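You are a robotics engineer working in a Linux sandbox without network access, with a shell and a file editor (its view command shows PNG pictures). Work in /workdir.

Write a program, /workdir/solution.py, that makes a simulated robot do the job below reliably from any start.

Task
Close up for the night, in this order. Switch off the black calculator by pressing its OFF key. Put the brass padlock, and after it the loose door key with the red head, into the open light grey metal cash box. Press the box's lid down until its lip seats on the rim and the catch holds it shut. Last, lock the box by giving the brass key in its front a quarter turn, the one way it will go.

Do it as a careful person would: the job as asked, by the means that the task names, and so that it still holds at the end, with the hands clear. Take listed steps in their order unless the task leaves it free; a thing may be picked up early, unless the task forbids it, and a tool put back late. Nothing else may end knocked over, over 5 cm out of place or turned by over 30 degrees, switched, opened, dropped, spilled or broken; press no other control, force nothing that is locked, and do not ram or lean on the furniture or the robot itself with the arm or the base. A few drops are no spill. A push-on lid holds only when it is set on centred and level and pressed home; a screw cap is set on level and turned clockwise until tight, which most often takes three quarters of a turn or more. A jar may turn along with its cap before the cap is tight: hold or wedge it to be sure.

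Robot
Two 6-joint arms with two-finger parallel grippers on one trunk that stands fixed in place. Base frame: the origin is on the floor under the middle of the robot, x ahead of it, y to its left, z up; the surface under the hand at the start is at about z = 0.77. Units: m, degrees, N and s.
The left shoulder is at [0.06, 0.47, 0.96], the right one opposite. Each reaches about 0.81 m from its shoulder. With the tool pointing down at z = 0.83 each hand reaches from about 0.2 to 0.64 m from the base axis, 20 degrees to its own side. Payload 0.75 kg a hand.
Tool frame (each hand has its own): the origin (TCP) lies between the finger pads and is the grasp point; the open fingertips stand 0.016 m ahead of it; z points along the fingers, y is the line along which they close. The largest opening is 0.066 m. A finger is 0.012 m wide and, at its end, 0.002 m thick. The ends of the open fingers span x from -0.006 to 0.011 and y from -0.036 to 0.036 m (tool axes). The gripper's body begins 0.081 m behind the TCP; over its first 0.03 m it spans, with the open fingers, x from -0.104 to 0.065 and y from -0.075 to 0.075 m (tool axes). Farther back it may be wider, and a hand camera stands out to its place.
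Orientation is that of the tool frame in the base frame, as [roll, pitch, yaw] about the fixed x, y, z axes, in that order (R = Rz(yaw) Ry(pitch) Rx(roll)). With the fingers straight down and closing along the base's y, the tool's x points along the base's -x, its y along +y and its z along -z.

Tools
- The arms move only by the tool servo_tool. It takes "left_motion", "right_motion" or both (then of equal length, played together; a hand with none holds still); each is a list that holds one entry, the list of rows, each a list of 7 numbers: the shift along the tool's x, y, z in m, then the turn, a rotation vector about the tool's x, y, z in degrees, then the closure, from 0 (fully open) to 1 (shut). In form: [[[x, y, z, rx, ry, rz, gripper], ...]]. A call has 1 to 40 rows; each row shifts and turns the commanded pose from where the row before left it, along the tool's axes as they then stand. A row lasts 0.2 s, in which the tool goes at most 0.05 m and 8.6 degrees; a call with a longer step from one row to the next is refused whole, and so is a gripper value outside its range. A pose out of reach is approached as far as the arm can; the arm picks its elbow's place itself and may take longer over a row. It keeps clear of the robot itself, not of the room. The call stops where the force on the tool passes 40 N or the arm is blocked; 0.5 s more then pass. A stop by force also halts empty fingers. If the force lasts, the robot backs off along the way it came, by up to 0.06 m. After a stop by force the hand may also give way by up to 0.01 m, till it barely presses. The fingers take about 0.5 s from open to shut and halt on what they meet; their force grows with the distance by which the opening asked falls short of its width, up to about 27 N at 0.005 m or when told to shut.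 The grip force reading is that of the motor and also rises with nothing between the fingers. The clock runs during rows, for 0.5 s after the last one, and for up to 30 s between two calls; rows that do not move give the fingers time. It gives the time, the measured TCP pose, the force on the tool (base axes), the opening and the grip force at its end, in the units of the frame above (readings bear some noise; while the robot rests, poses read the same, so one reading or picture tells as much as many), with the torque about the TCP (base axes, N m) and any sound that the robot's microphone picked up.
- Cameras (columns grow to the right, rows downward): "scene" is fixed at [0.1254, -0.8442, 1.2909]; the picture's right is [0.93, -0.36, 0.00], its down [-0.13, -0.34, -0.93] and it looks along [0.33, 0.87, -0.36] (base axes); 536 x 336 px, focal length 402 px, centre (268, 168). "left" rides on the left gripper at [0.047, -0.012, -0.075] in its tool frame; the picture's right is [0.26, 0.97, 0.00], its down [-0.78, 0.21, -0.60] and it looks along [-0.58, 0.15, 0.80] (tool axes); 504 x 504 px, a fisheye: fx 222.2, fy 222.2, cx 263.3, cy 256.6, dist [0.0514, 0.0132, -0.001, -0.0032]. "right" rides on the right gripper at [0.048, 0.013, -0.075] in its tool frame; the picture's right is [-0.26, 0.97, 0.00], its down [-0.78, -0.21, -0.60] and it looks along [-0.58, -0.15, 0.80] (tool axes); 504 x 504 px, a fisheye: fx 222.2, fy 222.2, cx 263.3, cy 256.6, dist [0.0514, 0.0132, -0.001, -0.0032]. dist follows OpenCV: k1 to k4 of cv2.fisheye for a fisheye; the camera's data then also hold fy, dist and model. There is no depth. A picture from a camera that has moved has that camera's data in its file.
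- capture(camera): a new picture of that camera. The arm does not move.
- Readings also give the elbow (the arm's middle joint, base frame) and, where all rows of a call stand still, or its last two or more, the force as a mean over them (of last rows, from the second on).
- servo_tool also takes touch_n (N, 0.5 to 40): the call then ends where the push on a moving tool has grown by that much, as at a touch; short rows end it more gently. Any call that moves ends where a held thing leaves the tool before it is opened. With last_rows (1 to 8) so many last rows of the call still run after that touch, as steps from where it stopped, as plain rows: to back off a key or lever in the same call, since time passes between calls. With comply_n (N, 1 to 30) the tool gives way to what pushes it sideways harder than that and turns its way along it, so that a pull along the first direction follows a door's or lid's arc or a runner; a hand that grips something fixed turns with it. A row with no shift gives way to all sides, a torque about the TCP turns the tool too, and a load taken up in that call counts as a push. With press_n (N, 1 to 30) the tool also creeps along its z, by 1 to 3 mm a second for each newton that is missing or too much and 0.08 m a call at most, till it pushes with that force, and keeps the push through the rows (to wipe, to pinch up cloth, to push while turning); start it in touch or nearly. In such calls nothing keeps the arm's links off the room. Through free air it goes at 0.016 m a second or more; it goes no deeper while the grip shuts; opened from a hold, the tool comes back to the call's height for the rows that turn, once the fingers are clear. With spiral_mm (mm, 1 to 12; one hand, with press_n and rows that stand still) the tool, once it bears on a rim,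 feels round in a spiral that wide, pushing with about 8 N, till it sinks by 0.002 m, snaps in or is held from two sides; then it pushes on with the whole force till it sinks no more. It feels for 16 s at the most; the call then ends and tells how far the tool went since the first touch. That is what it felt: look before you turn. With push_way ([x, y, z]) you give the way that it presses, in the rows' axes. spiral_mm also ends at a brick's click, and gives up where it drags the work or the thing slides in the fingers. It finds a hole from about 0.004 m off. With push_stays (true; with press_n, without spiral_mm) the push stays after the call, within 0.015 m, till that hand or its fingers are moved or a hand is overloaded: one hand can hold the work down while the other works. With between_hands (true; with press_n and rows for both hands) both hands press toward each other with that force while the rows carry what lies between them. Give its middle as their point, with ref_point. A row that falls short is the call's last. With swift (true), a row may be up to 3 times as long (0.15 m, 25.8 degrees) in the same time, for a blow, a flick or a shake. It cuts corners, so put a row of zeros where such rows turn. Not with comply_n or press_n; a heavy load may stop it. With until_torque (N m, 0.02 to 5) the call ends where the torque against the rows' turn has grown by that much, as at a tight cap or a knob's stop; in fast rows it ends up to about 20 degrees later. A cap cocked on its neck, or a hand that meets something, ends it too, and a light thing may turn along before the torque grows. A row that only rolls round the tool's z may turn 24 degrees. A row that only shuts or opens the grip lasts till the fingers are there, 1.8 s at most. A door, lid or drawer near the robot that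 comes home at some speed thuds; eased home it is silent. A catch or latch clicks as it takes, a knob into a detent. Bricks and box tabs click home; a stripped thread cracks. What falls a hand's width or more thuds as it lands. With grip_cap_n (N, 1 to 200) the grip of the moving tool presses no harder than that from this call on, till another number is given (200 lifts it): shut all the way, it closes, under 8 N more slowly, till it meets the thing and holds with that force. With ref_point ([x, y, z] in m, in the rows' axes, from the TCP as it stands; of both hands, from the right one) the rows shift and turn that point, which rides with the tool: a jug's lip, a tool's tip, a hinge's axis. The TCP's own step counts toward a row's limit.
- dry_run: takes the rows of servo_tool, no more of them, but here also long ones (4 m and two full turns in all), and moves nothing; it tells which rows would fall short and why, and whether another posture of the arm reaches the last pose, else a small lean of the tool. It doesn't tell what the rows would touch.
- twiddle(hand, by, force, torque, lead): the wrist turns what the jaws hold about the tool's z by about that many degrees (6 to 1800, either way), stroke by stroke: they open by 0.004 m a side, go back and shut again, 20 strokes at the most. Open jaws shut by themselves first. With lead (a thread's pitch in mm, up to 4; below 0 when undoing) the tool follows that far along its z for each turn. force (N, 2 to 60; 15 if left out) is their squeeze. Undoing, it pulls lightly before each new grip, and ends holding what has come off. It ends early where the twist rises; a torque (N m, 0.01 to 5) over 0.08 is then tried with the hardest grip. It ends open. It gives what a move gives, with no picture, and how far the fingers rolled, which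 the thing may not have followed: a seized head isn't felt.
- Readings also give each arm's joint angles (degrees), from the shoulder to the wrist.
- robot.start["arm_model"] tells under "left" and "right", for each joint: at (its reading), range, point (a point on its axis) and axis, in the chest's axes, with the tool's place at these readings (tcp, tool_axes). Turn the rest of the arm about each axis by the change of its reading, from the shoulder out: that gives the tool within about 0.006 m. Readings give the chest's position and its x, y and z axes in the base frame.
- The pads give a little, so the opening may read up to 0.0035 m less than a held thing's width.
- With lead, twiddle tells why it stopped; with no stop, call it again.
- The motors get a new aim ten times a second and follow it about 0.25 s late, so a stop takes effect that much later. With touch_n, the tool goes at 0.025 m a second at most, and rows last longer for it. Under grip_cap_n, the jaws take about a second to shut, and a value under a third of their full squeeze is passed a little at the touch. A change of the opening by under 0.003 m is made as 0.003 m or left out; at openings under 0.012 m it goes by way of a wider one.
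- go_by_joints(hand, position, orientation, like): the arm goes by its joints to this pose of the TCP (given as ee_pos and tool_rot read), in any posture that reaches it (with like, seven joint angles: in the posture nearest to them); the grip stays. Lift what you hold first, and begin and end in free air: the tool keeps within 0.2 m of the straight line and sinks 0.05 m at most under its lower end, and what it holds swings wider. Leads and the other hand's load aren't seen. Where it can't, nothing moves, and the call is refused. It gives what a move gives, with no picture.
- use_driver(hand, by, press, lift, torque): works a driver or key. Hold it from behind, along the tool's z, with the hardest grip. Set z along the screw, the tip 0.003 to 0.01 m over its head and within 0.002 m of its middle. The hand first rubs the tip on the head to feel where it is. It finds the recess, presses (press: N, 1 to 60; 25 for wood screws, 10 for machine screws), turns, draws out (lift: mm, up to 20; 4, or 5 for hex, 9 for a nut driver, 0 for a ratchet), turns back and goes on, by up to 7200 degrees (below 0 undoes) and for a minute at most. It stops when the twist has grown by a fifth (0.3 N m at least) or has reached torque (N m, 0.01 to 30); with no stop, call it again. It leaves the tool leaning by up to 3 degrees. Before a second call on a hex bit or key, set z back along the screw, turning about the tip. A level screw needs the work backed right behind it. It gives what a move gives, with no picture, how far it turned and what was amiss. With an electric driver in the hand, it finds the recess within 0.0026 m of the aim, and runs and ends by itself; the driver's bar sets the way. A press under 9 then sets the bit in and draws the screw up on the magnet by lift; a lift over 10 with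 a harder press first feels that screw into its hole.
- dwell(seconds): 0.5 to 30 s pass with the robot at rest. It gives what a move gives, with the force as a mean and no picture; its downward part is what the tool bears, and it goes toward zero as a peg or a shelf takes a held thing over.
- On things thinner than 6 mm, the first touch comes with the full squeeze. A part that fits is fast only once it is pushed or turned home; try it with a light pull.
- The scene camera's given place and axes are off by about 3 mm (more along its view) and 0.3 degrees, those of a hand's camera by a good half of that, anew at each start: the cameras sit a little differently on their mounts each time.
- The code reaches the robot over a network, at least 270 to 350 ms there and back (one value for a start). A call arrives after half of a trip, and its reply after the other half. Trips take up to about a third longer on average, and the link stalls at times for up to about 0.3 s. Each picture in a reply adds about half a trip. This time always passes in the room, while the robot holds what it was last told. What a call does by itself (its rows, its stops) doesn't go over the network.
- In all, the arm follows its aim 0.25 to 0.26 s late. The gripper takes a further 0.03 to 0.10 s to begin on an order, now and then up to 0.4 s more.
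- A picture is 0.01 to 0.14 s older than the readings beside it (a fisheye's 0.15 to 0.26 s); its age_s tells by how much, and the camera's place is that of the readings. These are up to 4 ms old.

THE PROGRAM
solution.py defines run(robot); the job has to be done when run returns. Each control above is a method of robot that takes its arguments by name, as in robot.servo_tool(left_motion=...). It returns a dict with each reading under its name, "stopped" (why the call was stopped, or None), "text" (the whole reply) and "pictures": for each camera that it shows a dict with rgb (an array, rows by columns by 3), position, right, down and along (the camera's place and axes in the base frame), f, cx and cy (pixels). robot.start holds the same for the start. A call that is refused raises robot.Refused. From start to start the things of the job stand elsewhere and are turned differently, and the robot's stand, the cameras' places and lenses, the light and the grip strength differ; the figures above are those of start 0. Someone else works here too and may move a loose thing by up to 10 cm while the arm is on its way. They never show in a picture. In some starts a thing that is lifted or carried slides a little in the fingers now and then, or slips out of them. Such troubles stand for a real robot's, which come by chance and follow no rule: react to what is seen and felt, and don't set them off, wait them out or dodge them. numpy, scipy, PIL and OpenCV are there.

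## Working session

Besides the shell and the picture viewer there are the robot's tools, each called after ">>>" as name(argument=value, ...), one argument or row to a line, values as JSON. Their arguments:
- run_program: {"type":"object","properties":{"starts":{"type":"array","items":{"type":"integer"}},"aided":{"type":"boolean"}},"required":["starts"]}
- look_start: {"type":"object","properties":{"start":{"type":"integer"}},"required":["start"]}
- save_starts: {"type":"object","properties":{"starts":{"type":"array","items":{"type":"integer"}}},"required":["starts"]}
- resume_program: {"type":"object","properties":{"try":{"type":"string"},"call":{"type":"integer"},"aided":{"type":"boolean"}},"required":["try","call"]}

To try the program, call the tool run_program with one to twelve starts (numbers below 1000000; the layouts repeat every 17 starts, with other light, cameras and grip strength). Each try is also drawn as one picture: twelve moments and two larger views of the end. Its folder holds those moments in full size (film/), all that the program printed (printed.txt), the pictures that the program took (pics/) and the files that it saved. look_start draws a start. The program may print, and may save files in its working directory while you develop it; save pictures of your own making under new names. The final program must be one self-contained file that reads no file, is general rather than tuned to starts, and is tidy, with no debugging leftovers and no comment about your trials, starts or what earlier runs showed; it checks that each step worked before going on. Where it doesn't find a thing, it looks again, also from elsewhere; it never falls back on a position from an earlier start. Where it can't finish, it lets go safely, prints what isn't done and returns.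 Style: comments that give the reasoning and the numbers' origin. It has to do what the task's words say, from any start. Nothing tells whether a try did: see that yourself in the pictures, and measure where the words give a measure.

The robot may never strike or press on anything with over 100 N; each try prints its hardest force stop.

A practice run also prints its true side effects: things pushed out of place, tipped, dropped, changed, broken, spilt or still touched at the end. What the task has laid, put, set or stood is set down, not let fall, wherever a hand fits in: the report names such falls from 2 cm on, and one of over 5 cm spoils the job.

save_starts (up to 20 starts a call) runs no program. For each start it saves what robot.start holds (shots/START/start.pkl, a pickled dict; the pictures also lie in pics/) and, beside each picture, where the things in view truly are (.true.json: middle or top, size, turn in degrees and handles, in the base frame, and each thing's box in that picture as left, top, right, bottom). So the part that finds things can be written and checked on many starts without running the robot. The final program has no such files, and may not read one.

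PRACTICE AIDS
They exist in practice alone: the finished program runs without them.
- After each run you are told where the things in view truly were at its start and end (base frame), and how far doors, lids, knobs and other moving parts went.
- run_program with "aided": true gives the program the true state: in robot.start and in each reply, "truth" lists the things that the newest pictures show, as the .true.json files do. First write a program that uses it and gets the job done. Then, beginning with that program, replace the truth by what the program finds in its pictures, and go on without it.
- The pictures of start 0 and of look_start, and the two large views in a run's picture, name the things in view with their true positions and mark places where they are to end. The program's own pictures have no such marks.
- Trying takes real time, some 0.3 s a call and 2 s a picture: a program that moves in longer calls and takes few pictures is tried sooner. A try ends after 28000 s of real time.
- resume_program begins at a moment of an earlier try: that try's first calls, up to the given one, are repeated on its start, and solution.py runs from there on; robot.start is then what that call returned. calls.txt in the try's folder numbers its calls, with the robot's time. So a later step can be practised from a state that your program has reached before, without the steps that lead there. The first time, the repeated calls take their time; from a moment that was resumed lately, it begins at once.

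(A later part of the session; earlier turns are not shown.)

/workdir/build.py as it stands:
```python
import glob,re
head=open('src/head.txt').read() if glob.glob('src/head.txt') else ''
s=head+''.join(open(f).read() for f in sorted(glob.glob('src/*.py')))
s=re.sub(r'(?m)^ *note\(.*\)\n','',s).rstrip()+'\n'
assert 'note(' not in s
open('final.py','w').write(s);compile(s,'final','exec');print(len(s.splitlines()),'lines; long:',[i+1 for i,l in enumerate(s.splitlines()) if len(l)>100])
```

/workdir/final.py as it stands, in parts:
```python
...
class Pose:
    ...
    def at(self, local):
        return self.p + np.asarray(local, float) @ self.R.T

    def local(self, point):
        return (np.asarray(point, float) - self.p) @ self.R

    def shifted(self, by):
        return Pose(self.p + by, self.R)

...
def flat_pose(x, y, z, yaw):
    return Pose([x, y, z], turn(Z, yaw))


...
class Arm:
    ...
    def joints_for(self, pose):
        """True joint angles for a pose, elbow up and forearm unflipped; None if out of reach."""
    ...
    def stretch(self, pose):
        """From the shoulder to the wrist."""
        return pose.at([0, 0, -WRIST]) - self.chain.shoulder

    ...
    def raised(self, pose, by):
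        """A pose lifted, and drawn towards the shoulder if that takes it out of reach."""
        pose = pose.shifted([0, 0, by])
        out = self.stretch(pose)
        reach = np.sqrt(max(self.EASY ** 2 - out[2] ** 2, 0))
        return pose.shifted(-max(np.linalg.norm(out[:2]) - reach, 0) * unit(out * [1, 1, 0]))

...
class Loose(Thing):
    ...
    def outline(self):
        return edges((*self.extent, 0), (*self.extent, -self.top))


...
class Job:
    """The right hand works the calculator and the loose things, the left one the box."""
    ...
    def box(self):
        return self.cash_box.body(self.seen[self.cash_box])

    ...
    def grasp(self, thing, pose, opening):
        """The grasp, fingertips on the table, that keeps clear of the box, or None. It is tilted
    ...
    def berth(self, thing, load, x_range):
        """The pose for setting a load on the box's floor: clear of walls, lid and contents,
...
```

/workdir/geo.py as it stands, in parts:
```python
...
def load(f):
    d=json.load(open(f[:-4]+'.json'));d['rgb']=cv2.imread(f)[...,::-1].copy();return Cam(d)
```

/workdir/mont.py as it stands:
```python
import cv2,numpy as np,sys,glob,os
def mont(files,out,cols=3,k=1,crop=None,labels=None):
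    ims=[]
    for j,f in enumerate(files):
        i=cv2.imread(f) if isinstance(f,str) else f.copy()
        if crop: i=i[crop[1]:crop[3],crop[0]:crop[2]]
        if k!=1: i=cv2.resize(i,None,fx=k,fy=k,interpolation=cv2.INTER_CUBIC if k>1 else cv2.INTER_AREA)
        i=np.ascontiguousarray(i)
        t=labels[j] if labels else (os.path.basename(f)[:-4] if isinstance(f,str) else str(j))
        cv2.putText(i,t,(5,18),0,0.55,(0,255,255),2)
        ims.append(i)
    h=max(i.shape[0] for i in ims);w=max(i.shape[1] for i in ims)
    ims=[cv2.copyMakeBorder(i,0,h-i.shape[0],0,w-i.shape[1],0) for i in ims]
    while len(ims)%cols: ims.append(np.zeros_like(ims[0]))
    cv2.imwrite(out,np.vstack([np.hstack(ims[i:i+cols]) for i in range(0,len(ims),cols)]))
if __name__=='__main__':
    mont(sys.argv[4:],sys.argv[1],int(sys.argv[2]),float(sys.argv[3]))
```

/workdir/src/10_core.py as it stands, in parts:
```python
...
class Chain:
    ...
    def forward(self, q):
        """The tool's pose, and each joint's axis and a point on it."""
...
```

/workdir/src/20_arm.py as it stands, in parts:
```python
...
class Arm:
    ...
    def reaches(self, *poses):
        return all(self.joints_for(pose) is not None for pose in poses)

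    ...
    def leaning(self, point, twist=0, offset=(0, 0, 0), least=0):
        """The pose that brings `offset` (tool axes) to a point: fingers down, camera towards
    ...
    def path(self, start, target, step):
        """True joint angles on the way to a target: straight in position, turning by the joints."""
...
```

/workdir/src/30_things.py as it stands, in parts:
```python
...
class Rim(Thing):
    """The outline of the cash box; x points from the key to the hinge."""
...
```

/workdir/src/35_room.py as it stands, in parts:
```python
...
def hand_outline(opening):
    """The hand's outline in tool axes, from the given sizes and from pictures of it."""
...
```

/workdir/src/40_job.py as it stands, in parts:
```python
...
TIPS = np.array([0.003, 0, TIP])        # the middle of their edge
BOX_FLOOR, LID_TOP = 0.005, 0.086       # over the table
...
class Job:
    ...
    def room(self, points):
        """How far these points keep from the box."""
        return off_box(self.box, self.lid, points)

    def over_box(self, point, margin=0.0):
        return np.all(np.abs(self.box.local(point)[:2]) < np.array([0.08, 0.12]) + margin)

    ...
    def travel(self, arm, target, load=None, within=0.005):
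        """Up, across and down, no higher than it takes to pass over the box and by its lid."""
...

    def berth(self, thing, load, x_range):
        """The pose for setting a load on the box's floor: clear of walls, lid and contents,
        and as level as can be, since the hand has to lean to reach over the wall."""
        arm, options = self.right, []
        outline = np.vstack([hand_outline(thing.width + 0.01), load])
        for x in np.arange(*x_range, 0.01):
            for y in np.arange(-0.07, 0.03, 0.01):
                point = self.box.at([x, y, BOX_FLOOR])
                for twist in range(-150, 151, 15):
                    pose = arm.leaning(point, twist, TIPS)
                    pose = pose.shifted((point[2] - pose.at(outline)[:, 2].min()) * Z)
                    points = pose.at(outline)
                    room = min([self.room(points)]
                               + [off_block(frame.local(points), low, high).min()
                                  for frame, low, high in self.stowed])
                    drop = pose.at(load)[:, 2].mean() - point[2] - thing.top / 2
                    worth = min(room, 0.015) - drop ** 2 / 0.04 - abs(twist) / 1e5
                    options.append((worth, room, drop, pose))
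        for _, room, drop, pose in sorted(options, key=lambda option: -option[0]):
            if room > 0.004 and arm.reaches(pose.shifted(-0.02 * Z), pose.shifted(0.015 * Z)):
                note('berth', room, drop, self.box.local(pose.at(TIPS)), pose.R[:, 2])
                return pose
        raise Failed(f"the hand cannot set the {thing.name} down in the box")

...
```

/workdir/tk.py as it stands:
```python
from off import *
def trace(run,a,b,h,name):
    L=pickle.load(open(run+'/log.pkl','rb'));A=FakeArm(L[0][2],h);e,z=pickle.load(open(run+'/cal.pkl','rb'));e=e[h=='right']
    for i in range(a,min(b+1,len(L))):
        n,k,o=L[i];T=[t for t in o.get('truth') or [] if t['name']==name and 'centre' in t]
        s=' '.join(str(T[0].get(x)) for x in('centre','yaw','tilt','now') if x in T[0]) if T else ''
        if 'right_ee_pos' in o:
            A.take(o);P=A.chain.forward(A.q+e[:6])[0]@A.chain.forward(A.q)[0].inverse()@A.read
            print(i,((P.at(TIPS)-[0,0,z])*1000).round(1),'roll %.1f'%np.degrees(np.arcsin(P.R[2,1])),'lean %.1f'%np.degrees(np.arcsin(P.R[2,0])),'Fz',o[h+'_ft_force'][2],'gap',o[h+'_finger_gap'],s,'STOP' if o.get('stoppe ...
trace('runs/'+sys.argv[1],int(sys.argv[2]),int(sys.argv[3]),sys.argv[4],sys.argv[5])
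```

```bash
cd /workdir && python3 chk.py 026; cp final.py solution.py
```

```text
026_start219 B94 C77 C78 C76 * * C80 B94 P92 P94 P86 t2 g39 @70 room8 drop7 pass[-4,-4,27] g39 t-1 in91 B95 K94 K96 K96 t-0 g22 @112 room13 drop15 pass[-3,0,26] g22 t-4 in91 B93 * B94 @160 lid-2 B95 bow21.3 bow18.9 bow3.0
026_start222 B93 C75 C77 C75 * C78 B95 P92 P93 P91 t2 g39 @68 room6 drop7 pass[1,2,32] g39 t-3 in90 B94 K95 K96 K96 t-2 g22 @108 room10 drop14 pass[-2,-1,25] g22 t-9 in89 B94 * B94 @158 lid-4 B94 bow22.2 bow19.2 bow2.9
026_start224 B91 C83 C77 C74 * C79 B95 P92 P94 P88 t4 g39 @68 room11 drop7 pass[-2,-1,26] g39 t1 in88 B94 K96 K97 K97 t-2 g22 @106 room14 drop12 pass[1,0,31] g22 t-8 in91 B93 * B93 @156 lid-4 B93 bow23.0 bow3.1
026_start225 B93 C80 C81 C79 * C83 B92 P92 P92 P92 t3 g39 @71 room16 drop2 pass[-1,-1,29] g39 t2 in90 B92 K93 K96 K96 t-1 g22 @107 room18 drop8 pass[1,1,31] g22 t-3 in90 B92 * B94 @157 lid-4 B94 bow21.4 bow21.1 bow2.9
026_start227 B92 C81 C81 C77 * C83 B90 P92 P94 P92 t3 g39 @70 room16 drop4 pass[-1,0,28] g39 t3 in88 B90 K97 K97 K97 t-2 g22 @106 room14 drop3 pass[-1,-1,29] g22 t-4 in81 B92 * B92 @152 lid-3 B93 bow21.8 bow21.1 bow3.7
026_start232 B93 C82 C82 C81 * C83 B91 P93 P95 P84 t2 g39 @66 room15 drop1 pass[4,3,32] g39 t2 in91 B91 K92 K97 K98 t2 g22 @102 room18 drop5 pass[3,3,36] g22 t-1 in89 B91 * B93 @146 lid-2 B93 bow21.4 bow1.3
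```

```bash
cd /workdir && cat > t_pass.py <<'EOF'
from off import *
for r in sorted(glob.glob('runs/%s*'%sys.argv[1])):
    L=pickle.load(open(r+'/log.pkl','rb'));N=[l.split() for l in open(r+'/notes.txt')]
    last=max(int(w[0]) for w in N if w[1]=='in')
    c=[t['centre']+[t['yaw']] for n,k,o in L[:last+1] for t in o.get('truth') or [] if t['name']=='cash box key' and 'centre' in t and 'yaw' in t] or [t['centre'] for n,k,o in L[:last+1] for t in o.get('truth') or [] if t['name']=='cash box key' and 'centre' in t]
    c=np.array(c);P=[int(w[0]) for w in N if w[1]=='pass']
    print(r[5:],'box moved',np.abs(c-c[0]).max(0),'rows',[len(L[i][1]['right_motion'][0]) for i in P],'calls from berth',[p-int(w[0]) for p,w in zip(P,[w for w in N if w[1]=='berth'])])
EOF
python3 t_pass.py 026; python3 t_pass.py 022 | cut -c1-70; python3 tk.py 026_start232 150 160 left 'cash box key'
```

```text
026_start219 box moved [0. 0. 0.] rows [7, 8] calls from berth [4, 2]
026_start222 box moved [0. 0. 0.] rows [7, 7] calls from berth [2, 2]
026_start224 box moved [0. 0. 0.] rows [7, 7] calls from berth [3, 2]
026_start225 box moved [0. 0. 0.] rows [8, 9] calls from berth [2, 2]
026_start227 box moved [0. 0. 0.] rows [9, 9] calls from berth [2, 2]
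026_start232 box moved [0. 0. 0.] rows [8, 9] calls from berth [2, 2]
022_start200 box moved [0. 0. 0.] rows [] calls from berth []
022_start201 box moved [0. 0. 0.] rows [] calls from berth []
022_start202 box moved [0. 0. 0.] rows [] calls from berth []
022_start203 box moved [0. 0. 0.] rows [] calls from berth []
022_start204 box moved [0. 0. 0.] rows [] calls from berth []
022_start205 box moved [0. 0. 0.] rows [] calls from berth []
022_start206 box moved [0. 0. 0.] rows [] calls from berth []
022_start207 box moved [0. 0. 0.] rows [] calls from berth []
022_start208 box moved [0.    0.001 0.   ] rows [] calls from berth []
022_start209 box moved [0. 0. 0.] rows [] calls from berth []
022_start210 box moved [0. 0. 0.] rows [] calls from berth []
022_start211 box moved [0. 0. 0.] rows [] calls from berth []
150 [366.5 -23.8  65.7] roll -0.5 lean -32.1 Fz 5.4 gap 0.04 [0.394, -0.026, 0.804] 90.0 
151 [393.9 -22.4  19.7] roll 6.1 lean -31.7 Fz 3.5 gap 0.04 [0.394, -0.026, 0.804] 90.0 
152 [394.3 -22.6  19.3] roll 6.5 lean -31.7 Fz 3.7 gap 0.0214 [0.394, -0.025, 0.804] 90.0 
153 [393.9 -27.8  19.6] roll -12.9 lean -31.5 Fz -5.5 gap 0.0214 [0.394, -0.025, 0.804] 70.7 
154 [392.4 -27.8  19. ] roll -13.2 lean -31.2 Fz -6.5 gap 0.0403 [0.394, -0.025, 0.804] 70.6 
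155 [390.2 -23.9  18.8] roll 5.8 lean -31.6 Fz 3.1 gap 0.0403 [0.394, -0.025, 0.804] 70.6 
156 [389.4 -20.8  11.8] roll 6.7 lean -30.9 Fz 0.4 gap 0.0013 [0.392, -0.024, 0.805] 5.4 
157 [390.  -25.1  10.9] roll -4.7 lean -31.4 Fz -12.9 gap 0.0013 [0.393, -0.025, 0.804] -0.0 
158 [393.4 -29.7  24. ] roll -6.1 lean -32.4 Fz -7.5 gap 0.0401 [0.393, -0.027, 0.804] -0.0 
159 [366.4 -23.9  63.3] roll 0.1 lean -32.0 Fz -9.0 gap 0.0401 [0.393, -0.027, 0.804] -0.0 
160 [365.8 -23.3  63.6] roll 0.5 lean -32.0 Fz -8.6 gap 0.0401 [0.393, -0.027, 0.804] -0.0 
```

```bash
cd /workdir && python3 build.py && cp final.py solution.py && sed -n '/def set_down/,/def in_box/p' solution.py; md5sum solution.py
```

```text
1267 lines; long: []
    def set_down(self, place):
        """Carry what is held to a pose, and let go of it once it bears there. If it slips out
        on the way, the hand stays where that happened and the answer is False.

        From over the rim, a slip into the box is a fall of more than 5 cm. So the hand turns and
        settles beside the box, and then goes 15 mm over the wall and down in a single pass.
        """
        arm, (_, load) = self.right, self.carried
        above = arm.raised(place, Rim.top + 0.015 - BOX_FLOOR)
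        aside = self.over_box(place.p) * (self.box.local(above.at(load))[:, 1].max() + 0.14)
        try:
            if arm.holding:
                self.travel(arm, above.shifted(self.box.R @ [0, -aside, 0]), load)
            if arm.holding:
                arm.move(above, place.shifted(0.03 * Z), step=0.025)
            if arm.holding:
                arm.go(place.shifted(0.015 * Z), within=0.004, step=0.012)
        except Failed:
            if arm.holding:
                raise
        held = arm.holding
        if held:
            height = arm.lower(place, 0.004)
            arm.move(place.shifted(height * Z))
            arm.grip(arm.gap + 0.009)
        self.carried = None
        # Out of the box before the fingers open wide.
        arm.move(arm.raised(arm.pose, max(self.table + 0.09 - arm.pose.at(TIPS)[2], 0)), step=0.012)
        return held

    def in_box(self, thing):
d059b9b3f0e24bc9576484ceb2e5d941  solution.py
```

>>> run_program(
  starts=[2049,2050,2051,2052,2053,2054,2055,2056,2057],
)

```text
start 2049: the program ran to its end; ended at 342 s after 178 calls; force stops 0; side effects: none; picture: runs/027_start2049/film.png
truly, at the start (base frame, m): off key middle [0.665, -0.233, 0.787], slid to -0.0 (shut 0.0, open 0.002); padlock middle [0.412, -0.318, 0.779], turned 79.0 degrees; cash box top [0.5, 0.02, 0.775], turned -90.0 degrees; door key middle [0.455, -0.194, 0.772], turned -85.0 degrees; cash box lid middle [0.63, 0.021, 0.905], turned to 105.0 degrees (shut 0.0, open 105.0); cash box key middle [0.393, 0.02, 0.804], turned to 90.0 degrees (shut 0.0, open 90.0); lace mat middle [0.37, -0.24, 0.771], turned -88.0 degrees; cash box middle [0.5, 0.02, 0.798], turned -90.0 degrees; minus key middle [0.658, -0.191, 0.787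], slid to -0.0 (shut 0.0, open 0.002); divide key middle [0.661, -0.212, 0.787], slid to -0.0 (shut 0.0, open 0.002); clear key middle [0.655, -0.17, 0.787], slid to -0.0 (shut 0.0, open 0.002)
truly, at the end (base frame, m): off key middle [0.665, -0.233, 0.787], slid to -0.0 (shut 0.0, open 0.002); cash box lid middle [0.502, 0.016, 0.848], turned to -0.0 degrees (shut 0.0, open 105.0); cash box key middle [0.397, 0.023, 0.804], turned to -0.0 degrees (shut 0.0, open 90.0); lace mat middle [0.378, -0.239, 0.771], turned -88.0 degrees; fibre tag middle [0.61, 0.34, 0.771], turned -74.0 degrees; tape roll middle [0.58, 0.53, 0.794], turned -90.0 degrees; fibre tag middle [0.61, 0.26, 0.771], turned -82.0 degrees; fibre tag middle [0.61, 0.18, 0.771], turned -90.0 degrees
truly, parts that move: off key slides from 0 (shut) to 2 (open) mm: -0 at the start, -0 to 1.9 on the way, -0 at the end; cash box lid turns from 0 (shut) to 105 (open) degrees: 105 at the start, -0 to 105 on the way, -0 at the end; cash box key turns from 0 (shut) to 90 (open) degrees: 90 at the start, -0 to 90 on the way, -0 at the end; minus key slides from 0 (shut) to 2 (open) mm: -0 at the start, -0 to -0 on the way, -0 at the end; divide key slides from 0 (shut) to 2 (open) mm: -0 at the start, -0 to -0 on the way, -0 at the end; clear key slides from 0 (shut) to 2 (open) mm: -0 at the start, -0 to -0 on the way, -0 at the end; equals key slides from 0 (shut) to 2 (open) mm: -0 at the start, -0 to -0 on the way, -0 at the end; plus key slides from 0 (shut) to 2 (open) mm: -0 at the start, -0 to -0 on the way, -0 at the end
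The calculator is off; the padlock and the door key are locked in the cash box.

start 2050: the program ran to its end; ended at 338 s after 167 calls; force stops 0; side effects: none; picture: runs/027_start2050/film.png
truly, at the start (base frame, m): off key middle [0.665, -0.183, 0.787], slid to -0.0 (shut 0.0, open 0.002); padlock middle [0.411, -0.27, 0.779], turned 47.0 degrees; cash box top [0.5, 0.07, 0.775], turned -90.0 degrees; door key middle [0.463, -0.139, 0.772], turned -100.0 degrees; cash box lid middle [0.63, 0.071, 0.905], turned to 105.0 degrees (shut 0.0, open 105.0); cash box key middle [0.393, 0.07, 0.804], turned to 90.0 degrees (shut 0.0, open 90.0); lace mat middle [0.37, -0.19, 0.771], turned -88.0 degrees; cash box middle [0.5, 0.07, 0.798], turned -90.0 degrees
truly, at the end (base frame, m): off key middle [0.665, -0.183, 0.787], slid to -0.0 (shut 0.0, open 0.002); cash box lid middle [0.501, 0.07, 0.848], turned to -0.0 degrees (shut 0.0, open 105.0); cash box key middle [0.396, 0.072, 0.804], turned to -0.0 degrees (shut 0.0, open 90.0); lace mat middle [0.373, -0.19, 0.771], turned -88.0 degrees; fibre tag middle [0.61, 0.39, 0.771], turned -74.0 degrees; fibre tag middle [0.61, 0.31, 0.771], turned -82.0 degrees; fibre tag middle [0.61, 0.23, 0.771], turned -90.0 degrees; tape roll middle [0.58, 0.58, 0.794], turned -90.0 degrees; cash box middle [0.503, 0.07, 0.798], turned -91.0 degrees
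truly, parts that move: off key slides from 0 (shut) to 2 (open) mm: -0 at the start, -0 to 1.5 on the way, -0 at the end; cash box lid turns from 0 (shut) to 105 (open) degrees: 105 at the start, -0 to 105 on the way, -0 at the end; cash box key turns from 0 (shut) to 90 (open) degrees: 90 at the start, -0 to 90 on the way, -0 at the end; clear key slides from 0 (shut) to 2 (open) mm: -0 at the start, -0 to -0 on the way, -0 at the end; equals key slides from 0 (shut) to 2 (open) mm: -0 at the start, -0 to -0 on the way, -0 at the end; minus key slides from 0 (shut) to 2 (open) mm: -0 at the start, -0 to -0 on the way, -0 at the end; point key slides from 0 (shut) to 2 (open) mm: -0 at the start, -0 to -0 on the way, -0 at the end; plus key slides from 0 (shut) to 2 (open) mm: -0 at the start, -0 to -0 on the way, -0 at the end
The calculator is off; the padlock and the door key are locked in the cash box.

start 2051: the program ran to its end; ended at 342 s after 170 calls; force stops 0; side effects: none; picture: runs/027_start2051/film.png
truly, at the start (base frame, m): padlock middle [0.438, -0.326, 0.779], turned 18.0 degrees; cash box top [0.5, -0.03, 0.775], turned -90.0 degrees; door key middle [0.416, -0.249, 0.772], turned -161.0 degrees; cash box lid middle [0.63, -0.029, 0.905], turned to 105.0 degrees (shut 0.0, open 105.0); cash box key middle [0.393, -0.03, 0.804], turned to 90.0 degrees (shut 0.0, open 90.0); cash box middle [0.5, -0.03, 0.798], turned -90.0 degrees; lace mat middle [0.37, -0.29, 0.771], turned -88.0 degrees
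truly, at the end (base frame, m): off key middle [0.663, -0.283, 0.787], slid to -0.0 (shut 0.0, open 0.002); cash box lid middle [0.501, -0.039, 0.848], turned to -0.0 degrees (shut 0.0, open 105.0); cash box key middle [0.396, -0.029, 0.804], turned to -0.0 degrees (shut 0.0, open 90.0); lace mat middle [0.373, -0.291, 0.771], turned -89.0 degrees; tape roll middle [0.58, 0.48, 0.794], turned -90.0 degrees; fibre tag middle [0.61, 0.29, 0.771], turned -74.0 degrees; fibre tag middle [0.61, 0.21, 0.771], turned -82.0 degrees; tape roll middle [0.59, 0.6, 0.794], turned -90.0 degrees; divide key middle [0.66, -0.262, 0.787], slid to -0.0 (shut 0.0, open 0.002); minus key middle [0.657, -0.241, 0.787], slid to -0.0 (shut 0.0, open 0.002); clear key middle [0.654, -0.221, 0.787], slid to -0.0 (shut 0.0, open 0.002); lace mat middle [0.665, -0.265, 0.771], turned -89.0 degrees
truly, parts that move: cash box lid turns from 0 (shut) to 105 (open) degrees: 105 at the start, -0 to 105 on the way, -0 at the end; cash box key turns from 0 (shut) to 90 (open) degrees: 90 at the start, -0 to 90 on the way, -0 at the end; off key slides from 0 (shut) to 2 (open) mm: -0 at the start, -0 to 2 on the way, -0 at the end; clear key slides from 0 (shut) to 2 (open) mm: -0 at the start, -0 to -0 on the way, -0 at the end; equals key slides from 0 (shut) to 2 (open) mm: -0 at the start, -0 to -0 on the way, -0 at the end; minus key slides from 0 (shut) to 2 (open) mm: -0 at the start, -0 to -0 on the way, -0 at the end; plus key slides from 0 (shut) to 2 (open) mm: -0 at the start, -0 to -0 on the way, -0 at the end; three key slides from 0 (shut) to 2 (open) mm: -0 at the start, -0 to -0 on the way, -0 at the end
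The calculator is off; the padlock and the door key are locked in the cash box.

start 2052: the program ran to its end; ended at 348 s after 177 calls; force stops 0; side effects: none; picture: runs/027_start2052/film.png
truly, at the start (base frame, m): padlock middle [0.442, -0.222, 0.779], turned 44.0 degrees; cash box top [0.5, 0.07, 0.775], turned -90.0 degrees; door key middle [0.47, -0.148, 0.772], turned -15.0 degrees; cash box lid middle [0.63, 0.071, 0.905], turned to 105.0 degrees (shut 0.0, open 105.0); cash box key middle [0.393, 0.07, 0.804], turned to 90.0 degrees (shut 0.0, open 90.0); cash box middle [0.5, 0.07, 0.798], turned -90.0 degrees; fibre tag middle [0.61, 0.23, 0.771], turned -90.0 degrees
truly, at the end (base frame, m): off key middle [0.664, -0.183, 0.787], slid to -0.0 (shut 0.0, open 0.002); cash box lid middle [0.501, 0.069, 0.848], turned to -0.0 degrees (shut 0.0, open 105.0); cash box key middle [0.396, 0.07, 0.804], turned to -0.0 degrees (shut 0.0, open 90.0); lace mat middle [0.374, -0.183, 0.771], turned -88.0 degrees; fibre tag middle [0.61, 0.39, 0.771], turned -74.0 degrees; fibre tag middle [0.61, 0.31, 0.771], turned -82.0 degrees; fibre tag middle [0.61, 0.23, 0.771], turned -90.0 degrees; cash box middle [0.503, 0.069, 0.798], turned -91.0 degrees
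truly, parts that move: cash box lid turns from 0 (shut) to 105 (open) degrees: 105 at the start, -0 to 105 on the way, -0 at the end; cash box key turns from 0 (shut) to 90 (open) degrees: 90 at the start, -0 to 90 on the way, -0 at the end; off key slides from 0 (shut) to 2 (open) mm: -0 at the start, -0 to 2 on the way, -0 at the end; clear key slides from 0 (shut) to 2 (open) mm: -0 at the start, -0 to -0 on the way, -0 at the end; equals key slides from 0 (shut) to 2 (open) mm: -0 at the start, -0 to -0 on the way, -0 at the end; minus key slides from 0 (shut) to 2 (open) mm: -0 at the start, -0 to -0 on the way, -0 at the end; plus key slides from 0 (shut) to 2 (open) mm: -0 at the start, -0 to -0 on the way, -0 at the end; divide key slides from 0 (shut) to 2 (open) mm: -0 at the start, -0 to -0 on the way, -0 at the end
The calculator is off; the padlock and the door key are locked in the cash box.

start 2053: the program ran to its end; ended at 348 s after 176 calls; force stops 0; side effects: none; picture: runs/027_start2053/film.png
truly, at the start (base frame, m): off key middle [0.665, -0.233, 0.787], slid to -0.0 (shut 0.0, open 0.002); padlock middle [0.302, -0.11, 0.779], turned 89.0 degrees; cash box top [0.5, 0.02, 0.775], turned -90.0 degrees; door key middle [0.446, -0.184, 0.772], turned -14.0 degrees; cash box lid middle [0.63, 0.021, 0.905], turned to 105.0 degrees (shut 0.0, open 105.0); cash box key middle [0.393, 0.02, 0.804], turned to 90.0 degrees (shut 0.0, open 90.0); lace mat middle [0.37, -0.24, 0.771], turned -88.0 degrees; cash box middle [0.5, 0.02, 0.798], turned -90.0 degrees
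truly, at the end (base frame, m): off key middle [0.665, -0.233, 0.787], slid to -0.0 (shut 0.0, open 0.002); cash box lid middle [0.501, 0.02, 0.848], turned to -0.0 degrees (shut 0.0, open 105.0); cash box key middle [0.396, 0.022, 0.804], turned to -0.0 degrees (shut 0.0, open 90.0); lace mat middle [0.373, -0.233, 0.771], turned -89.0 degrees; fibre tag middle [0.61, 0.34, 0.771], turned -74.0 degrees; tape roll middle [0.58, 0.53, 0.794], turned -90.0 degrees; fibre tag middle [0.61, 0.26, 0.771], turned -82.0 degrees; fibre tag middle [0.61, 0.18, 0.771], turned -90.0 degrees
truly, parts that move: off key slides from 0 (shut) to 2 (open) mm: -0 at the start, -0 to 2 on the way, -0 at the end; cash box lid turns from 0 (shut) to 105 (open) degrees: 105 at the start, -0 to 105 on the way, -0 at the end; cash box key turns from 0 (shut) to 90 (open) degrees: 90 at the start, -0 to 90 on the way, -0 at the end; clear key slides from 0 (shut) to 2 (open) mm: -0 at the start, -0 to -0 on the way, -0 at the end; minus key slides from 0 (shut) to 2 (open) mm: -0 at the start, -0 to -0 on the way, -0 at the end; equals key slides from 0 (shut) to 2 (open) mm: -0 at the start, -0 to -0 on the way, -0 at the end; divide key slides from 0 (shut) to 2 (open) mm: -0 at the start, -0 to -0 on the way, -0 at the end; plus key slides from 0 (shut) to 2 (open) mm: -0 at the start, -0 to -0 on the way, -0 at the end
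The calculator is off; the padlock and the door key are locked in the cash box.

start 2054: the program ran to its end; ended at 343 s after 176 calls; force stops 0; side effects: none; picture: runs/027_start2054/film.png
truly, at the start (base frame, m): off key middle [0.665, -0.183, 0.787], slid to -0.0 (shut 0.0, open 0.002); padlock middle [0.277, -0.08, 0.779], turned -59.0 degrees; cash box top [0.5, 0.07, 0.775], turned -90.0 degrees; door key middle [0.461, -0.135, 0.772], turned -84.0 degrees; cash box lid middle [0.63, 0.071, 0.905], turned to 105.0 degrees (shut 0.0, open 105.0); cash box key middle [0.393, 0.07, 0.804], turned to 90.0 degrees (shut 0.0, open 90.0); cash box middle [0.5, 0.07, 0.798], turned -90.0 degrees; fibre tag middle [0.61, 0.23, 0.771], turned -90.0 degrees
truly, at the end (base frame, m): off key middle [0.664, -0.183, 0.787], slid to -0.0 (shut 0.0, open 0.002); cash box lid middle [0.5, 0.071, 0.848], turned to -0.0 degrees (shut 0.0, open 105.0); cash box key middle [0.395, 0.073, 0.804], turned to -0.0 degrees (shut 0.0, open 90.0); lace mat middle [0.384, -0.191, 0.771], turned -88.0 degrees; fibre tag middle [0.61, 0.39, 0.771], turned -74.0 degrees; fibre tag middle [0.61, 0.31, 0.771], turned -82.0 degrees; fibre tag middle [0.61, 0.23, 0.771], turned -90.0 degrees; tape roll middle [0.58, 0.58, 0.794], turned -90.0 degrees; cash box middle [0.502, 0.071, 0.798], turned -91.0 degrees
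truly, parts that move: off key slides from 0 (shut) to 2 (open) mm: -0 at the start, -0 to 1.8 on the way, -0 at the end; cash box lid turns from 0 (shut) to 105 (open) degrees: 105 at the start, -0 to 105 on the way, -0 at the end; cash box key turns from 0 (shut) to 90 (open) degrees: 90 at the start, -0 to 90 on the way, -0 at the end; clear key slides from 0 (shut) to 2 (open) mm: -0 at the start, -0 to -0 on the way, -0 at the end; equals key slides from 0 (shut) to 2 (open) mm: -0 at the start, -0 to -0 on the way, -0 at the end; minus key slides from 0 (shut) to 2 (open) mm: -0 at the start, -0 to -0 on the way, -0 at the end; plus key slides from 0 (shut) to 2 (open) mm: -0 at the start, -0 to -0 on the way, -0 at the end; divide key slides from 0 (shut) to 2 (open) mm: -0 at the start, -0 to -0 on the way, -0 at the end
The calculator is off; the padlock and the door key are locked in the cash box.

start 2055: the program ran to its end; ended at 422 s after 219 calls; force stops 0; side effects: none; picture: runs/027_start2055/film.png
truly, at the start (base frame, m): off key middle [0.715, -0.183, 0.787], slid to -0.0 (shut 0.0, open 0.002); padlock middle [0.476, -0.233, 0.779], turned -71.0 degrees; cash box top [0.55, 0.07, 0.775], turned -90.0 degrees; door key middle [0.495, -0.154, 0.772], turned 33.0 degrees; cash box lid middle [0.68, 0.071, 0.905], turned to 105.0 degrees (shut 0.0, open 105.0); cash box key middle [0.443, 0.07, 0.804], turned to 90.0 degrees (shut 0.0, open 90.0); cash box middle [0.55, 0.07, 0.798], turned -90.0 degrees
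truly, at the end (base frame, m): off key middle [0.715, -0.183, 0.787], slid to -0.0 (shut 0.0, open 0.002); cash box lid middle [0.548, 0.07, 0.848], turned to -0.0 degrees (shut 0.0, open 105.0); cash box key middle [0.443, 0.073, 0.804], turned to 0.0 degrees (shut 0.0, open 90.0); lace mat middle [0.421, -0.189, 0.771], turned -89.0 degrees; fibre tag middle [0.66, 0.39, 0.771], turned -74.0 degrees; fibre tag middle [0.66, 0.31, 0.771], turned -82.0 degrees
truly, parts that move: off key slides from 0 (shut) to 2 (open) mm: -0 at the start, -0 to 1.6 on the way, -0 at the end; cash box lid turns from 0 (shut) to 105 (open) degrees: 105 at the start, -0 to 105 on the way, -0 at the end; cash box key turns from 0 (shut) to 90 (open) degrees: 90 at the start, -0 to 90 on the way, 0 at the end; clear key slides from 0 (shut) to 2 (open) mm: -0 at the start, -0 to -0 on the way, -0 at the end; minus key slides from 0 (shut) to 2 (open) mm: -0 at the start, -0 to -0 on the way, -0 at the end; equals key slides from 0 (shut) to 2 (open) mm: -0 at the start, -0 to -0 on the way, -0 at the end; divide key slides from 0 (shut) to 2 (open) mm: -0 at the start, -0 to -0 on the way, -0 at the end; plus key slides from 0 (shut) to 2 (open) mm: -0 at the start, -0 to -0 on the way, -0 at the end
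Trouble in putting the door key in: the right arm cannot take the pose at [ 0.51 -0.09  0.88].
The calculator is off; the padlock and the door key are locked in the cash box.

start 2056: the program ran to its end; ended at 337 s after 176 calls; force stops 0; side effects: none; picture: runs/027_start2056/film.png
truly, at the start (base frame, m): off key middle [0.665, -0.233, 0.787], slid to -0.0 (shut 0.0, open 0.002); padlock middle [0.317, -0.238, 0.779], turned -149.0 degrees; cash box top [0.5, 0.02, 0.775], turned -90.0 degrees; door key middle [0.452, -0.211, 0.772], turned -71.0 degrees; cash box lid middle [0.63, 0.021, 0.905], turned to 105.0 degrees (shut 0.0, open 105.0); cash box key middle [0.393, 0.02, 0.804], turned to 90.0 degrees (shut 0.0, open 90.0); lace mat middle [0.37, -0.24, 0.771], turned -88.0 degrees; cash box middle [0.5, 0.02, 0.798], turned -90.0 degrees
truly, at the end (base frame, m): off key middle [0.665, -0.233, 0.787], slid to -0.0 (shut 0.0, open 0.002); cash box lid middle [0.503, 0.016, 0.848], turned to -0.0 degrees (shut 0.0, open 105.0); cash box key middle [0.398, 0.021, 0.804], turned to -0.0 degrees (shut 0.0, open 90.0); lace mat middle [0.376, -0.239, 0.771], turned -88.0 degrees; fibre tag middle [0.61, 0.34, 0.771], turned -74.0 degrees; fibre tag middle [0.61, 0.26, 0.771], turned -82.0 degrees; fibre tag middle [0.61, 0.18, 0.771], turned -90.0 degrees
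truly, parts that move: off key slides from 0 (shut) to 2 (open) mm: -0 at the start, -0 to 1.6 on the way, -0 at the end; cash box lid turns from 0 (shut) to 105 (open) degrees: 105 at the start, -0 to 105 on the way, -0 at the end; cash box key turns from 0 (shut) to 90 (open) degrees: 90 at the start, -0 to 90 on the way, -0 at the end; clear key slides from 0 (shut) to 2 (open) mm: -0 at the start, -0 to -0 on the way, -0 at the end; minus key slides from 0 (shut) to 2 (open) mm: -0 at the start, -0 to -0 on the way, -0 at the end; equals key slides from 0 (shut) to 2 (open) mm: -0 at the start, -0 to -0 on the way, -0 at the end; divide key slides from 0 (shut) to 2 (open) mm: -0 at the start, -0 to -0 on the way, -0 at the end; plus key slides from 0 (shut) to 2 (open) mm: -0 at the start, -0 to -0 on the way, -0 at the end
The calculator is off; the padlock and the door key are locked in the cash box.

start 2057: the program ran to its end; ended at 337 s after 177 calls; force stops 0; side effects: none; picture: runs/027_start2057/film.png
truly, at the start (base frame, m): padlock middle [0.421, -0.281, 0.779], turned -155.0 degrees; cash box top [0.5, 0.07, 0.775], turned -90.0 degrees; door key middle [0.476, -0.142, 0.772], turned 3.0 degrees; cash box lid middle [0.63, 0.071, 0.905], turned to 105.0 degrees (shut 0.0, open 105.0); cash box key middle [0.393, 0.07, 0.804], turned to 90.0 degrees (shut 0.0, open 90.0); cash box middle [0.5, 0.07, 0.798], turned -90.0 degrees; lace mat middle [0.37, -0.19, 0.771], turned -89.0 degrees
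truly, at the end (base frame, m): off key middle [0.665, -0.182, 0.787], slid to -0.0 (shut 0.0, open 0.002); cash box top [0.502, 0.07, 0.775], turned -91.0 degrees; cash box lid middle [0.5, 0.07, 0.848], turned to -0.0 degrees (shut 0.0, open 105.0); cash box key middle [0.395, 0.072, 0.804], turned to -0.0 degrees (shut 0.0, open 90.0); lace mat middle [0.371, -0.183, 0.771], turned -89.0 degrees; fibre tag middle [0.61, 0.39, 0.771], turned -74.0 degrees; fibre tag middle [0.61, 0.31, 0.771], turned -82.0 degrees; fibre tag middle [0.61, 0.23, 0.771], turned -90.0 degrees; cash box middle [0.502, 0.07, 0.798], turned -91.0 degrees
truly, parts that move: cash box lid turns from 0 (shut) to 105 (open) degrees: 105 at the start, -0 to 105 on the way, -0 at the end; cash box key turns from 0 (shut) to 90 (open) degrees: 90 at the start, -0 to 90 on the way, -0 at the end; off key slides from 0 (shut) to 2 (open) mm: -0 at the start, -0 to 2 on the way, -0 at the end; clear key slides from 0 (shut) to 2 (open) mm: -0 at the start, -0 to -0 on the way, -0 at the end; equals key slides from 0 (shut) to 2 (open) mm: -0 at the start, -0 to -0 on the way, -0 at the end; minus key slides from 0 (shut) to 2 (open) mm: -0 at the start, -0 to -0 on the way, -0 at the end; plus key slides from 0 (shut) to 2 (open) mm: -0 at the start, -0 to -0 on the way, -0 at the end; divide key slides from 0 (shut) to 2 (open) mm: -0 at the start, -0 to -0 on the way, -0 at the end
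The calculator is off; the padlock and the door key are locked in the cash box.
```

```bash
cd /workdir; md5sum solution.py final.py; cat runs/027_start2055/printed.txt; ls runs | tail -3
cat > t_gate.py <<'EOF'
from off import *
def note(*a): pass
class R:
    def __init__(s,st): s.start=st
def job(run):
    L=pickle.load(open(run+'/log.pkl','rb'));j=Job(R(L[0][2]));e,z=pickle.load(open(run+'/cal.pkl','rb'))
    j.left.errors,j.right.errors=e;j.calibration.z=z;return j,L
if __name__=='__main__':
    j,L=job('runs/026_start219');a=j.right
    print('limits',np.degrees(a.chain.limits).round(0).tolist())
    j.seen[j.cash_box]=flat_pose(.442,.07,j.table+.0345,-3)
    for thing,pose in ((j.door_key,flat_pose(.497,-.152,j.table+.0025,33)),(j.door_key,flat_pose(.497,-.152,j.table+.0025,213)),(j.padlock,flat_pose(.476,-.233,j.table+.014,-71))):
        g=j.grasp(thing,pose,thing.width+.016);load=g.local(pose.at(thing.outline()))
        place=j.berth(thing,load,(-.04,.045))
        above=a.raised(place,.064);aside=j.box.local(above.at(load))[:,1].max()+.14;gate=above.shifted(j.box.R@[0,-aside,0])
        for n,p in (('grasp',g),('place',place),('above',above),('gate',gate),('gate+6',a.raised(gate,.006)),('gate+41',a.raised(gate,.041)),('gate+91',a.raised(gate,.091))):
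            q=a.joints_for(p);print(thing.name,n,p.p,'%.3f'%np.linalg.norm(a.stretch(p)),None if q is None else np.degrees(q).round(0))
EOF
python3 t_gate.py
```

```text
d059b9b3f0e24bc9576484ceb2e5d941  solution.py
d059b9b3f0e24bc9576484ceb2e5d941  final.py
Trouble in putting the door key in: the right arm cannot take the pose at [ 0.51 -0.09  0.88].
The calculator is off; the padlock and the door key are locked in the cash box.
027_start2055
027_start2056
027_start2057
limits [[-175.0, 175.0], [-104.0, 70.0], [2.0, 178.0], [-175.0, 175.0], [-105.0, 126.0], [-175.0, 175.0]]
berth 0.014763531323097163 0.011032600138432854 [-0.03   -0.04    0.0193] [ 0.2974  0.3221 -0.8988]
door key grasp [ 0.4995 -0.1504  0.7883] 0.544 [36. 50. 63.  0. 67.  3.]
door key place [0.5159 0.0208 0.8068] 0.583 [47. 61. 43.  0. 51. 45.]
door key above [0.5122 0.0168 0.8708] 0.584 [47. 55. 42.  0. 57. 45.]
door key gate [ 0.5066 -0.0898  0.8708] 0.508 [39. 36. 77.  5. 41. 34.]
door key gate+6 [ 0.5066 -0.0898  0.8768] 0.509 [39. 35. 77.  5. 42. 34.]
door key gate+41 [ 0.5066 -0.0898  0.9118] 0.517 [39. 33. 74.  5. 47. 34.]
door key gate+91 [ 0.5066 -0.0898  0.9618] 0.532 [39. 31. 69.  4. 55. 35.]
berth 0.01684014576528517 0.01180447941339899 [ 0.     -0.05    0.0203] [ 0.333   0.3309 -0.8829]
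door key grasp [ 0.4995 -0.1504  0.7883] 0.544 [36. 50. 63.  0. 67.  3.]
door key place [0.5421 0.0063 0.8057] 0.584 [ 45.  61.  42.   0.  49. 135.]
door key above [0.5376 0.0019 0.8697] 0.584 [ 45.  55.  42.   0.  55. 135.]
door key gate [ 0.5324 -0.0975  0.8697] 0.516 [ 37.  38.  75.   6.  40. 124.]
door key gate+6 [ 0.5324 -0.0975  0.8757] 0.517 [ 37.  37.  74.   6.  41. 124.]
door key gate+41 [ 0.5324 -0.0975  0.9107] 0.524 [ 37.  35.  71.   5.  46. 124.]
door key gate+91 [ 0.5324 -0.0975  0.9607] 0.539 [ 37.  33.  66.   5.  54. 125.]
berth 0.012019135134052523 0.010965747172592695 [-0.03   -0.03    0.0209] [ 0.3153  0.3479 -0.8829]
padlock grasp [ 0.4778 -0.2381  0.7901] 0.471 [  17.   40.   89.   36.   58. -114.]
padlock place [0.5161 0.0304 0.8083] 0.584 [48. 61. 42.  0. 49. 45.]
padlock above [0.512  0.0259 0.8723] 0.584 [48. 55. 42.  0. 55. 45.]
padlock gate [ 0.505  -0.1082  0.8723] 0.489 [37. 33. 84.  8. 37. 29.]
padlock gate+6 [ 0.505  -0.1082  0.8783] 0.490 [37. 32. 83.  8. 37. 29.]
padlock gate+41 [ 0.505  -0.1082  0.9133] 0.498 [37. 29. 81.  7. 43. 30.]
padlock gate+91 [ 0.505  -0.1082  0.9633] 0.514 [37. 27. 75.  6. 51. 32.]
```

```bash
cd /workdir && cat > t_gate2.py <<'EOF'
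from t_gate import *
j,L=job('runs/026_start219');a=j.right
print('errors',np.degrees(a.errors[:6]).round(1))
j.seen[j.cash_box]=flat_pose(.442,.07,j.table+.0345,-3)
for x,y in ((-.03,-.04),(-.02,-.05),(-.03,-.02)):
    for twist in range(-150,151,15):
        place=a.leaning(j.box.at([x,y,.02]),twist,TIPS);above=a.raised(place,.064)
        gate=a.raised(above.shifted(j.box.R@[0,-(y+.16),0]),.006)
        q0,q=a.joints_for(place),a.joints_for(gate)
        if q is None or q0 is None or abs(twist)==150: print(x,y,twist,gate.p.round(2),None if q0 is None else np.degrees(q0).round(0),None if q is None else np.degrees(q).round(0))
EOF
python3 t_gate2.py; sed -n 88,135p runs/027_start2055/calls.txt | awk '{printf "%s:%s%s ",$1,$2,substr($4,1,1)}'; ls runs/027_start2055/pics | grep png | tr '\n' ' '
```

```text
errors [-1.4 -0.1  0.1  3.8  0.9  1. ]
-0.03 -0.04 -150 [ 0.51 -0.1   0.88] [ 47.  59.  46.   0.  49. 150.] [ 38.  34.  80.   6.  41. 137.]
-0.03 -0.04 150 [ 0.5  -0.1   0.88] [  47.   59.   46.   -0.   49. -150.] [  38.   34.   80.    6.   40. -162.]
-0.02 -0.05 -150 [ 0.52 -0.1   0.88] [ 46.  59.  46.   0.  49. 150.] [ 38.  35.  77.   6.  42. 138.]
-0.02 -0.05 150 [ 0.51 -0.1   0.88] [  46.   59.   46.   -0.   49. -150.] [  38.   35.   77.    5.   42. -161.]
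-0.03 -0.02 -150 [ 0.5  -0.1   0.87] [ 48.  61.  44.   0.  45. 150.] [ 38.  32.  85.  10.  34. 133.]
-0.03 -0.02 150 [ 0.5  -0.1   0.87] [  49.   61.   44.   -0.   45. -150.] [  38.   32.   85.    9.   34. -167.]
88:179.1c 89:192.5s 90:193.8d 91:194.2c 92:197.0s 93:198.3d 94:198.6c 95:200.6s 96:201.6s 97:202.6s 98:203.7s 99:204.7s 100:205.7s 101:206.7s 102:207.7s 103:208.8s 104:209.8s 105:211.2s 106:213.0s 107:215.9s 108:217.3s 109:218.6s 110:219.7s 111:220.7s 112:221.7s 113:222.8s 114:223.8s 115:224.8s 116:225.8s 117:226.8s 118:227.9s 119:228.9s 120:229.9s 121:231.3s 122:233.8s 123:236.1s 124:239.3s 125:240.8s 126:242.0s 127:246.0s 128:247.4d 129:247.7c 130:252.0s 131:253.3d 132:253.7c 133:256.4s 134:257.7d 135:258.1c 000_left.png 000_right.png 000_scene.png 003_left.png 007_left.png 011_left.png 015_left.png 021_right.png 024_right.png 028_right.png 032_right.png 036_right.png 041_right.png 045_right.png 060_right.png 064_right.png 068_right.png 072_right.png 106_right.png 109_right.png 113_right.png 116_right.png 155_right.png 158_right.png 162_right.png 196_right.png 200_left.png 211_left.png 235_left.png 
```

```bash
cd /workdir && python3 - <<'EOF'
s=open('src/40_job.py').read()
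def sub(a,b):
    global s
    assert s.count(a)==1,a
    s=s.replace(a,b)
sub('''    def berth(self, thing, load, x_range):
''','''    def approach(self, place, load):
        """The two poses by which a load comes to a place: beside the box, and above the place.

        From over the rim, a slip into the box is a fall of more than 5 cm. So the hand turns and
        settles beside the box, and then goes 15 mm over the wall and down in a single pass.
        """
        above = self.right.raised(place, Rim.top + 0.015 - BOX_FLOOR)
        aside = self.over_box(place.p) * (self.box.local(above.at(load))[:, 1].max() + 0.14)
        return above.shifted(self.box.R @ [0, -aside, 0]), above

    def berth(self, thing, load, x_range):
''')
sub('''            if room > 0.004 and arm.reaches(pose.shifted(-0.02 * Z), pose.shifted(0.015 * Z)):
''','''            beside, above = self.approach(pose, load)
            # With height to spare: to feel for the floor, and to travel higher if need be.
            if room > 0.004 and arm.reaches(pose.shifted(-0.02 * Z), pose.shifted(0.03 * Z), above,
                                            beside, arm.raised(beside, 0.09)):
''')
sub('''        on the way, the hand stays where that happened and the answer is False.

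        From over the rim, a slip into the box is a fall of more than 5 cm. So the hand turns and
        settles beside the box, and then goes 15 mm over the wall and down in a single pass.
        """
        arm, (_, load) = self.right, self.carried
        above = arm.raised(place, Rim.top + 0.015 - BOX_FLOOR)
        aside = self.over_box(place.p) * (self.box.local(above.at(load))[:, 1].max() + 0.14)
''','''        on the way, the hand stays where that happened and the answer is False."""
        arm, (_, load) = self.right, self.carried
        beside, above = self.approach(place, load)
''')
sub("self.travel(arm, above.shifted(self.box.R @ [0, -aside, 0]), load)","self.travel(arm, beside, load)")
open('src/40_job.py','w').write(s)
EOF
cat > t_gate3.py <<'EOF'
from t_gate import *
import off
off.note=lambda *a:None
rng=np.random.default_rng(int(sys.argv[1]));j,L=job('runs/026_start219');a=j.right;bad=n=0;worst=[]
class Stop(Exception): pass
def go(*t,**k):
    q=a.q+a.errors[:6]
    for p in t:
        for q in a.path(q,p,.03): pass
a.go=go
for i in range(45):
    bx,by=[(.5,-.03),(.5,.02),(.5,.07),(.5,.12),(.55,.07)][i%5]
    a.errors[:6]=rng.normal(size=6)*np.radians([1.5,.5,.7,4,3,3])
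    j.seen[j.cash_box]=flat_pose(bx-.108,by,j.table+.0345,rng.uniform(-4,4))
    thing=(j.padlock,j.door_key)[i%2]
    pose=flat_pose(bx+rng.uniform(-.2,-.02),by+rng.uniform(-.33,-.2),j.table+thing.top,rng.uniform(-180,180))
    g=j.grasp(thing,pose,thing.width+.016)
    if g is None: continue
    n+=1;load=g.local(pose.at(thing.outline()))
    up=g.shifted(.015*Z);a.q=a.joints_for(up)-a.errors[:6];a.read=a.chain.forward(a.q)[0];a.opening=0;a.gap=thing.width
    try:
        place=j.berth(thing,load,(.01,.045) if thing is j.padlock else (-.04,.045));b,ab=j.approach(place,load);j.travel(a,b,load)
        pts=np.vstack([hand_outline(thing.width),load]);q=a.joints_for(b);r=9
        for p in (ab,place.shifted(.03*Z)):
            for q in a.path(q,p,.005): r=min(r,j.room(a.chain.forward(q)[0].at(pts)))
        worst.append(r)
    except Failed as e: bad+=1;print(i,thing.name,e)
print(n,'plans',bad,'failed; least room on the pass (mm)',np.sort(worst)[:6].round(4)*1000)
EOF
export OMP_NUM_THREADS=1 OPENBLAS_NUM_THREADS=1
(python3 t_gate3.py 1 > v/a.txt 2>&1 & python3 t_gate3.py 2 > v/b.txt 2>&1; wait); cat v/a.txt v/b.txt | tail -20; python3 build.py
```

```text
45 plans 0 failed; least room on the pass (mm) [13.3 13.7 13.8 14.  14.  14. ]
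45 plans 0 failed; least room on the pass (mm) [12.6 14.  14.  14.  14.  14. ]
1275 lines; long: []
```

```bash
cd /workdir && cp final.py solution.py && md5sum solution.py && python3 -c "print([(s,s%17) for s in range(3060,3077)])"
```

```text
cd1c1e90c23ba36ef797155366799585  solution.py
[(3060, 0), (3061, 1), (3062, 2), (3063, 3), (3064, 4), (3065, 5), (3066, 6), (3067, 7), (3068, 8), (3069, 9), (3070, 10), (3071, 11), (3072, 12), (3073, 13), (3074, 14), (3075, 15), (3076, 16)]
```

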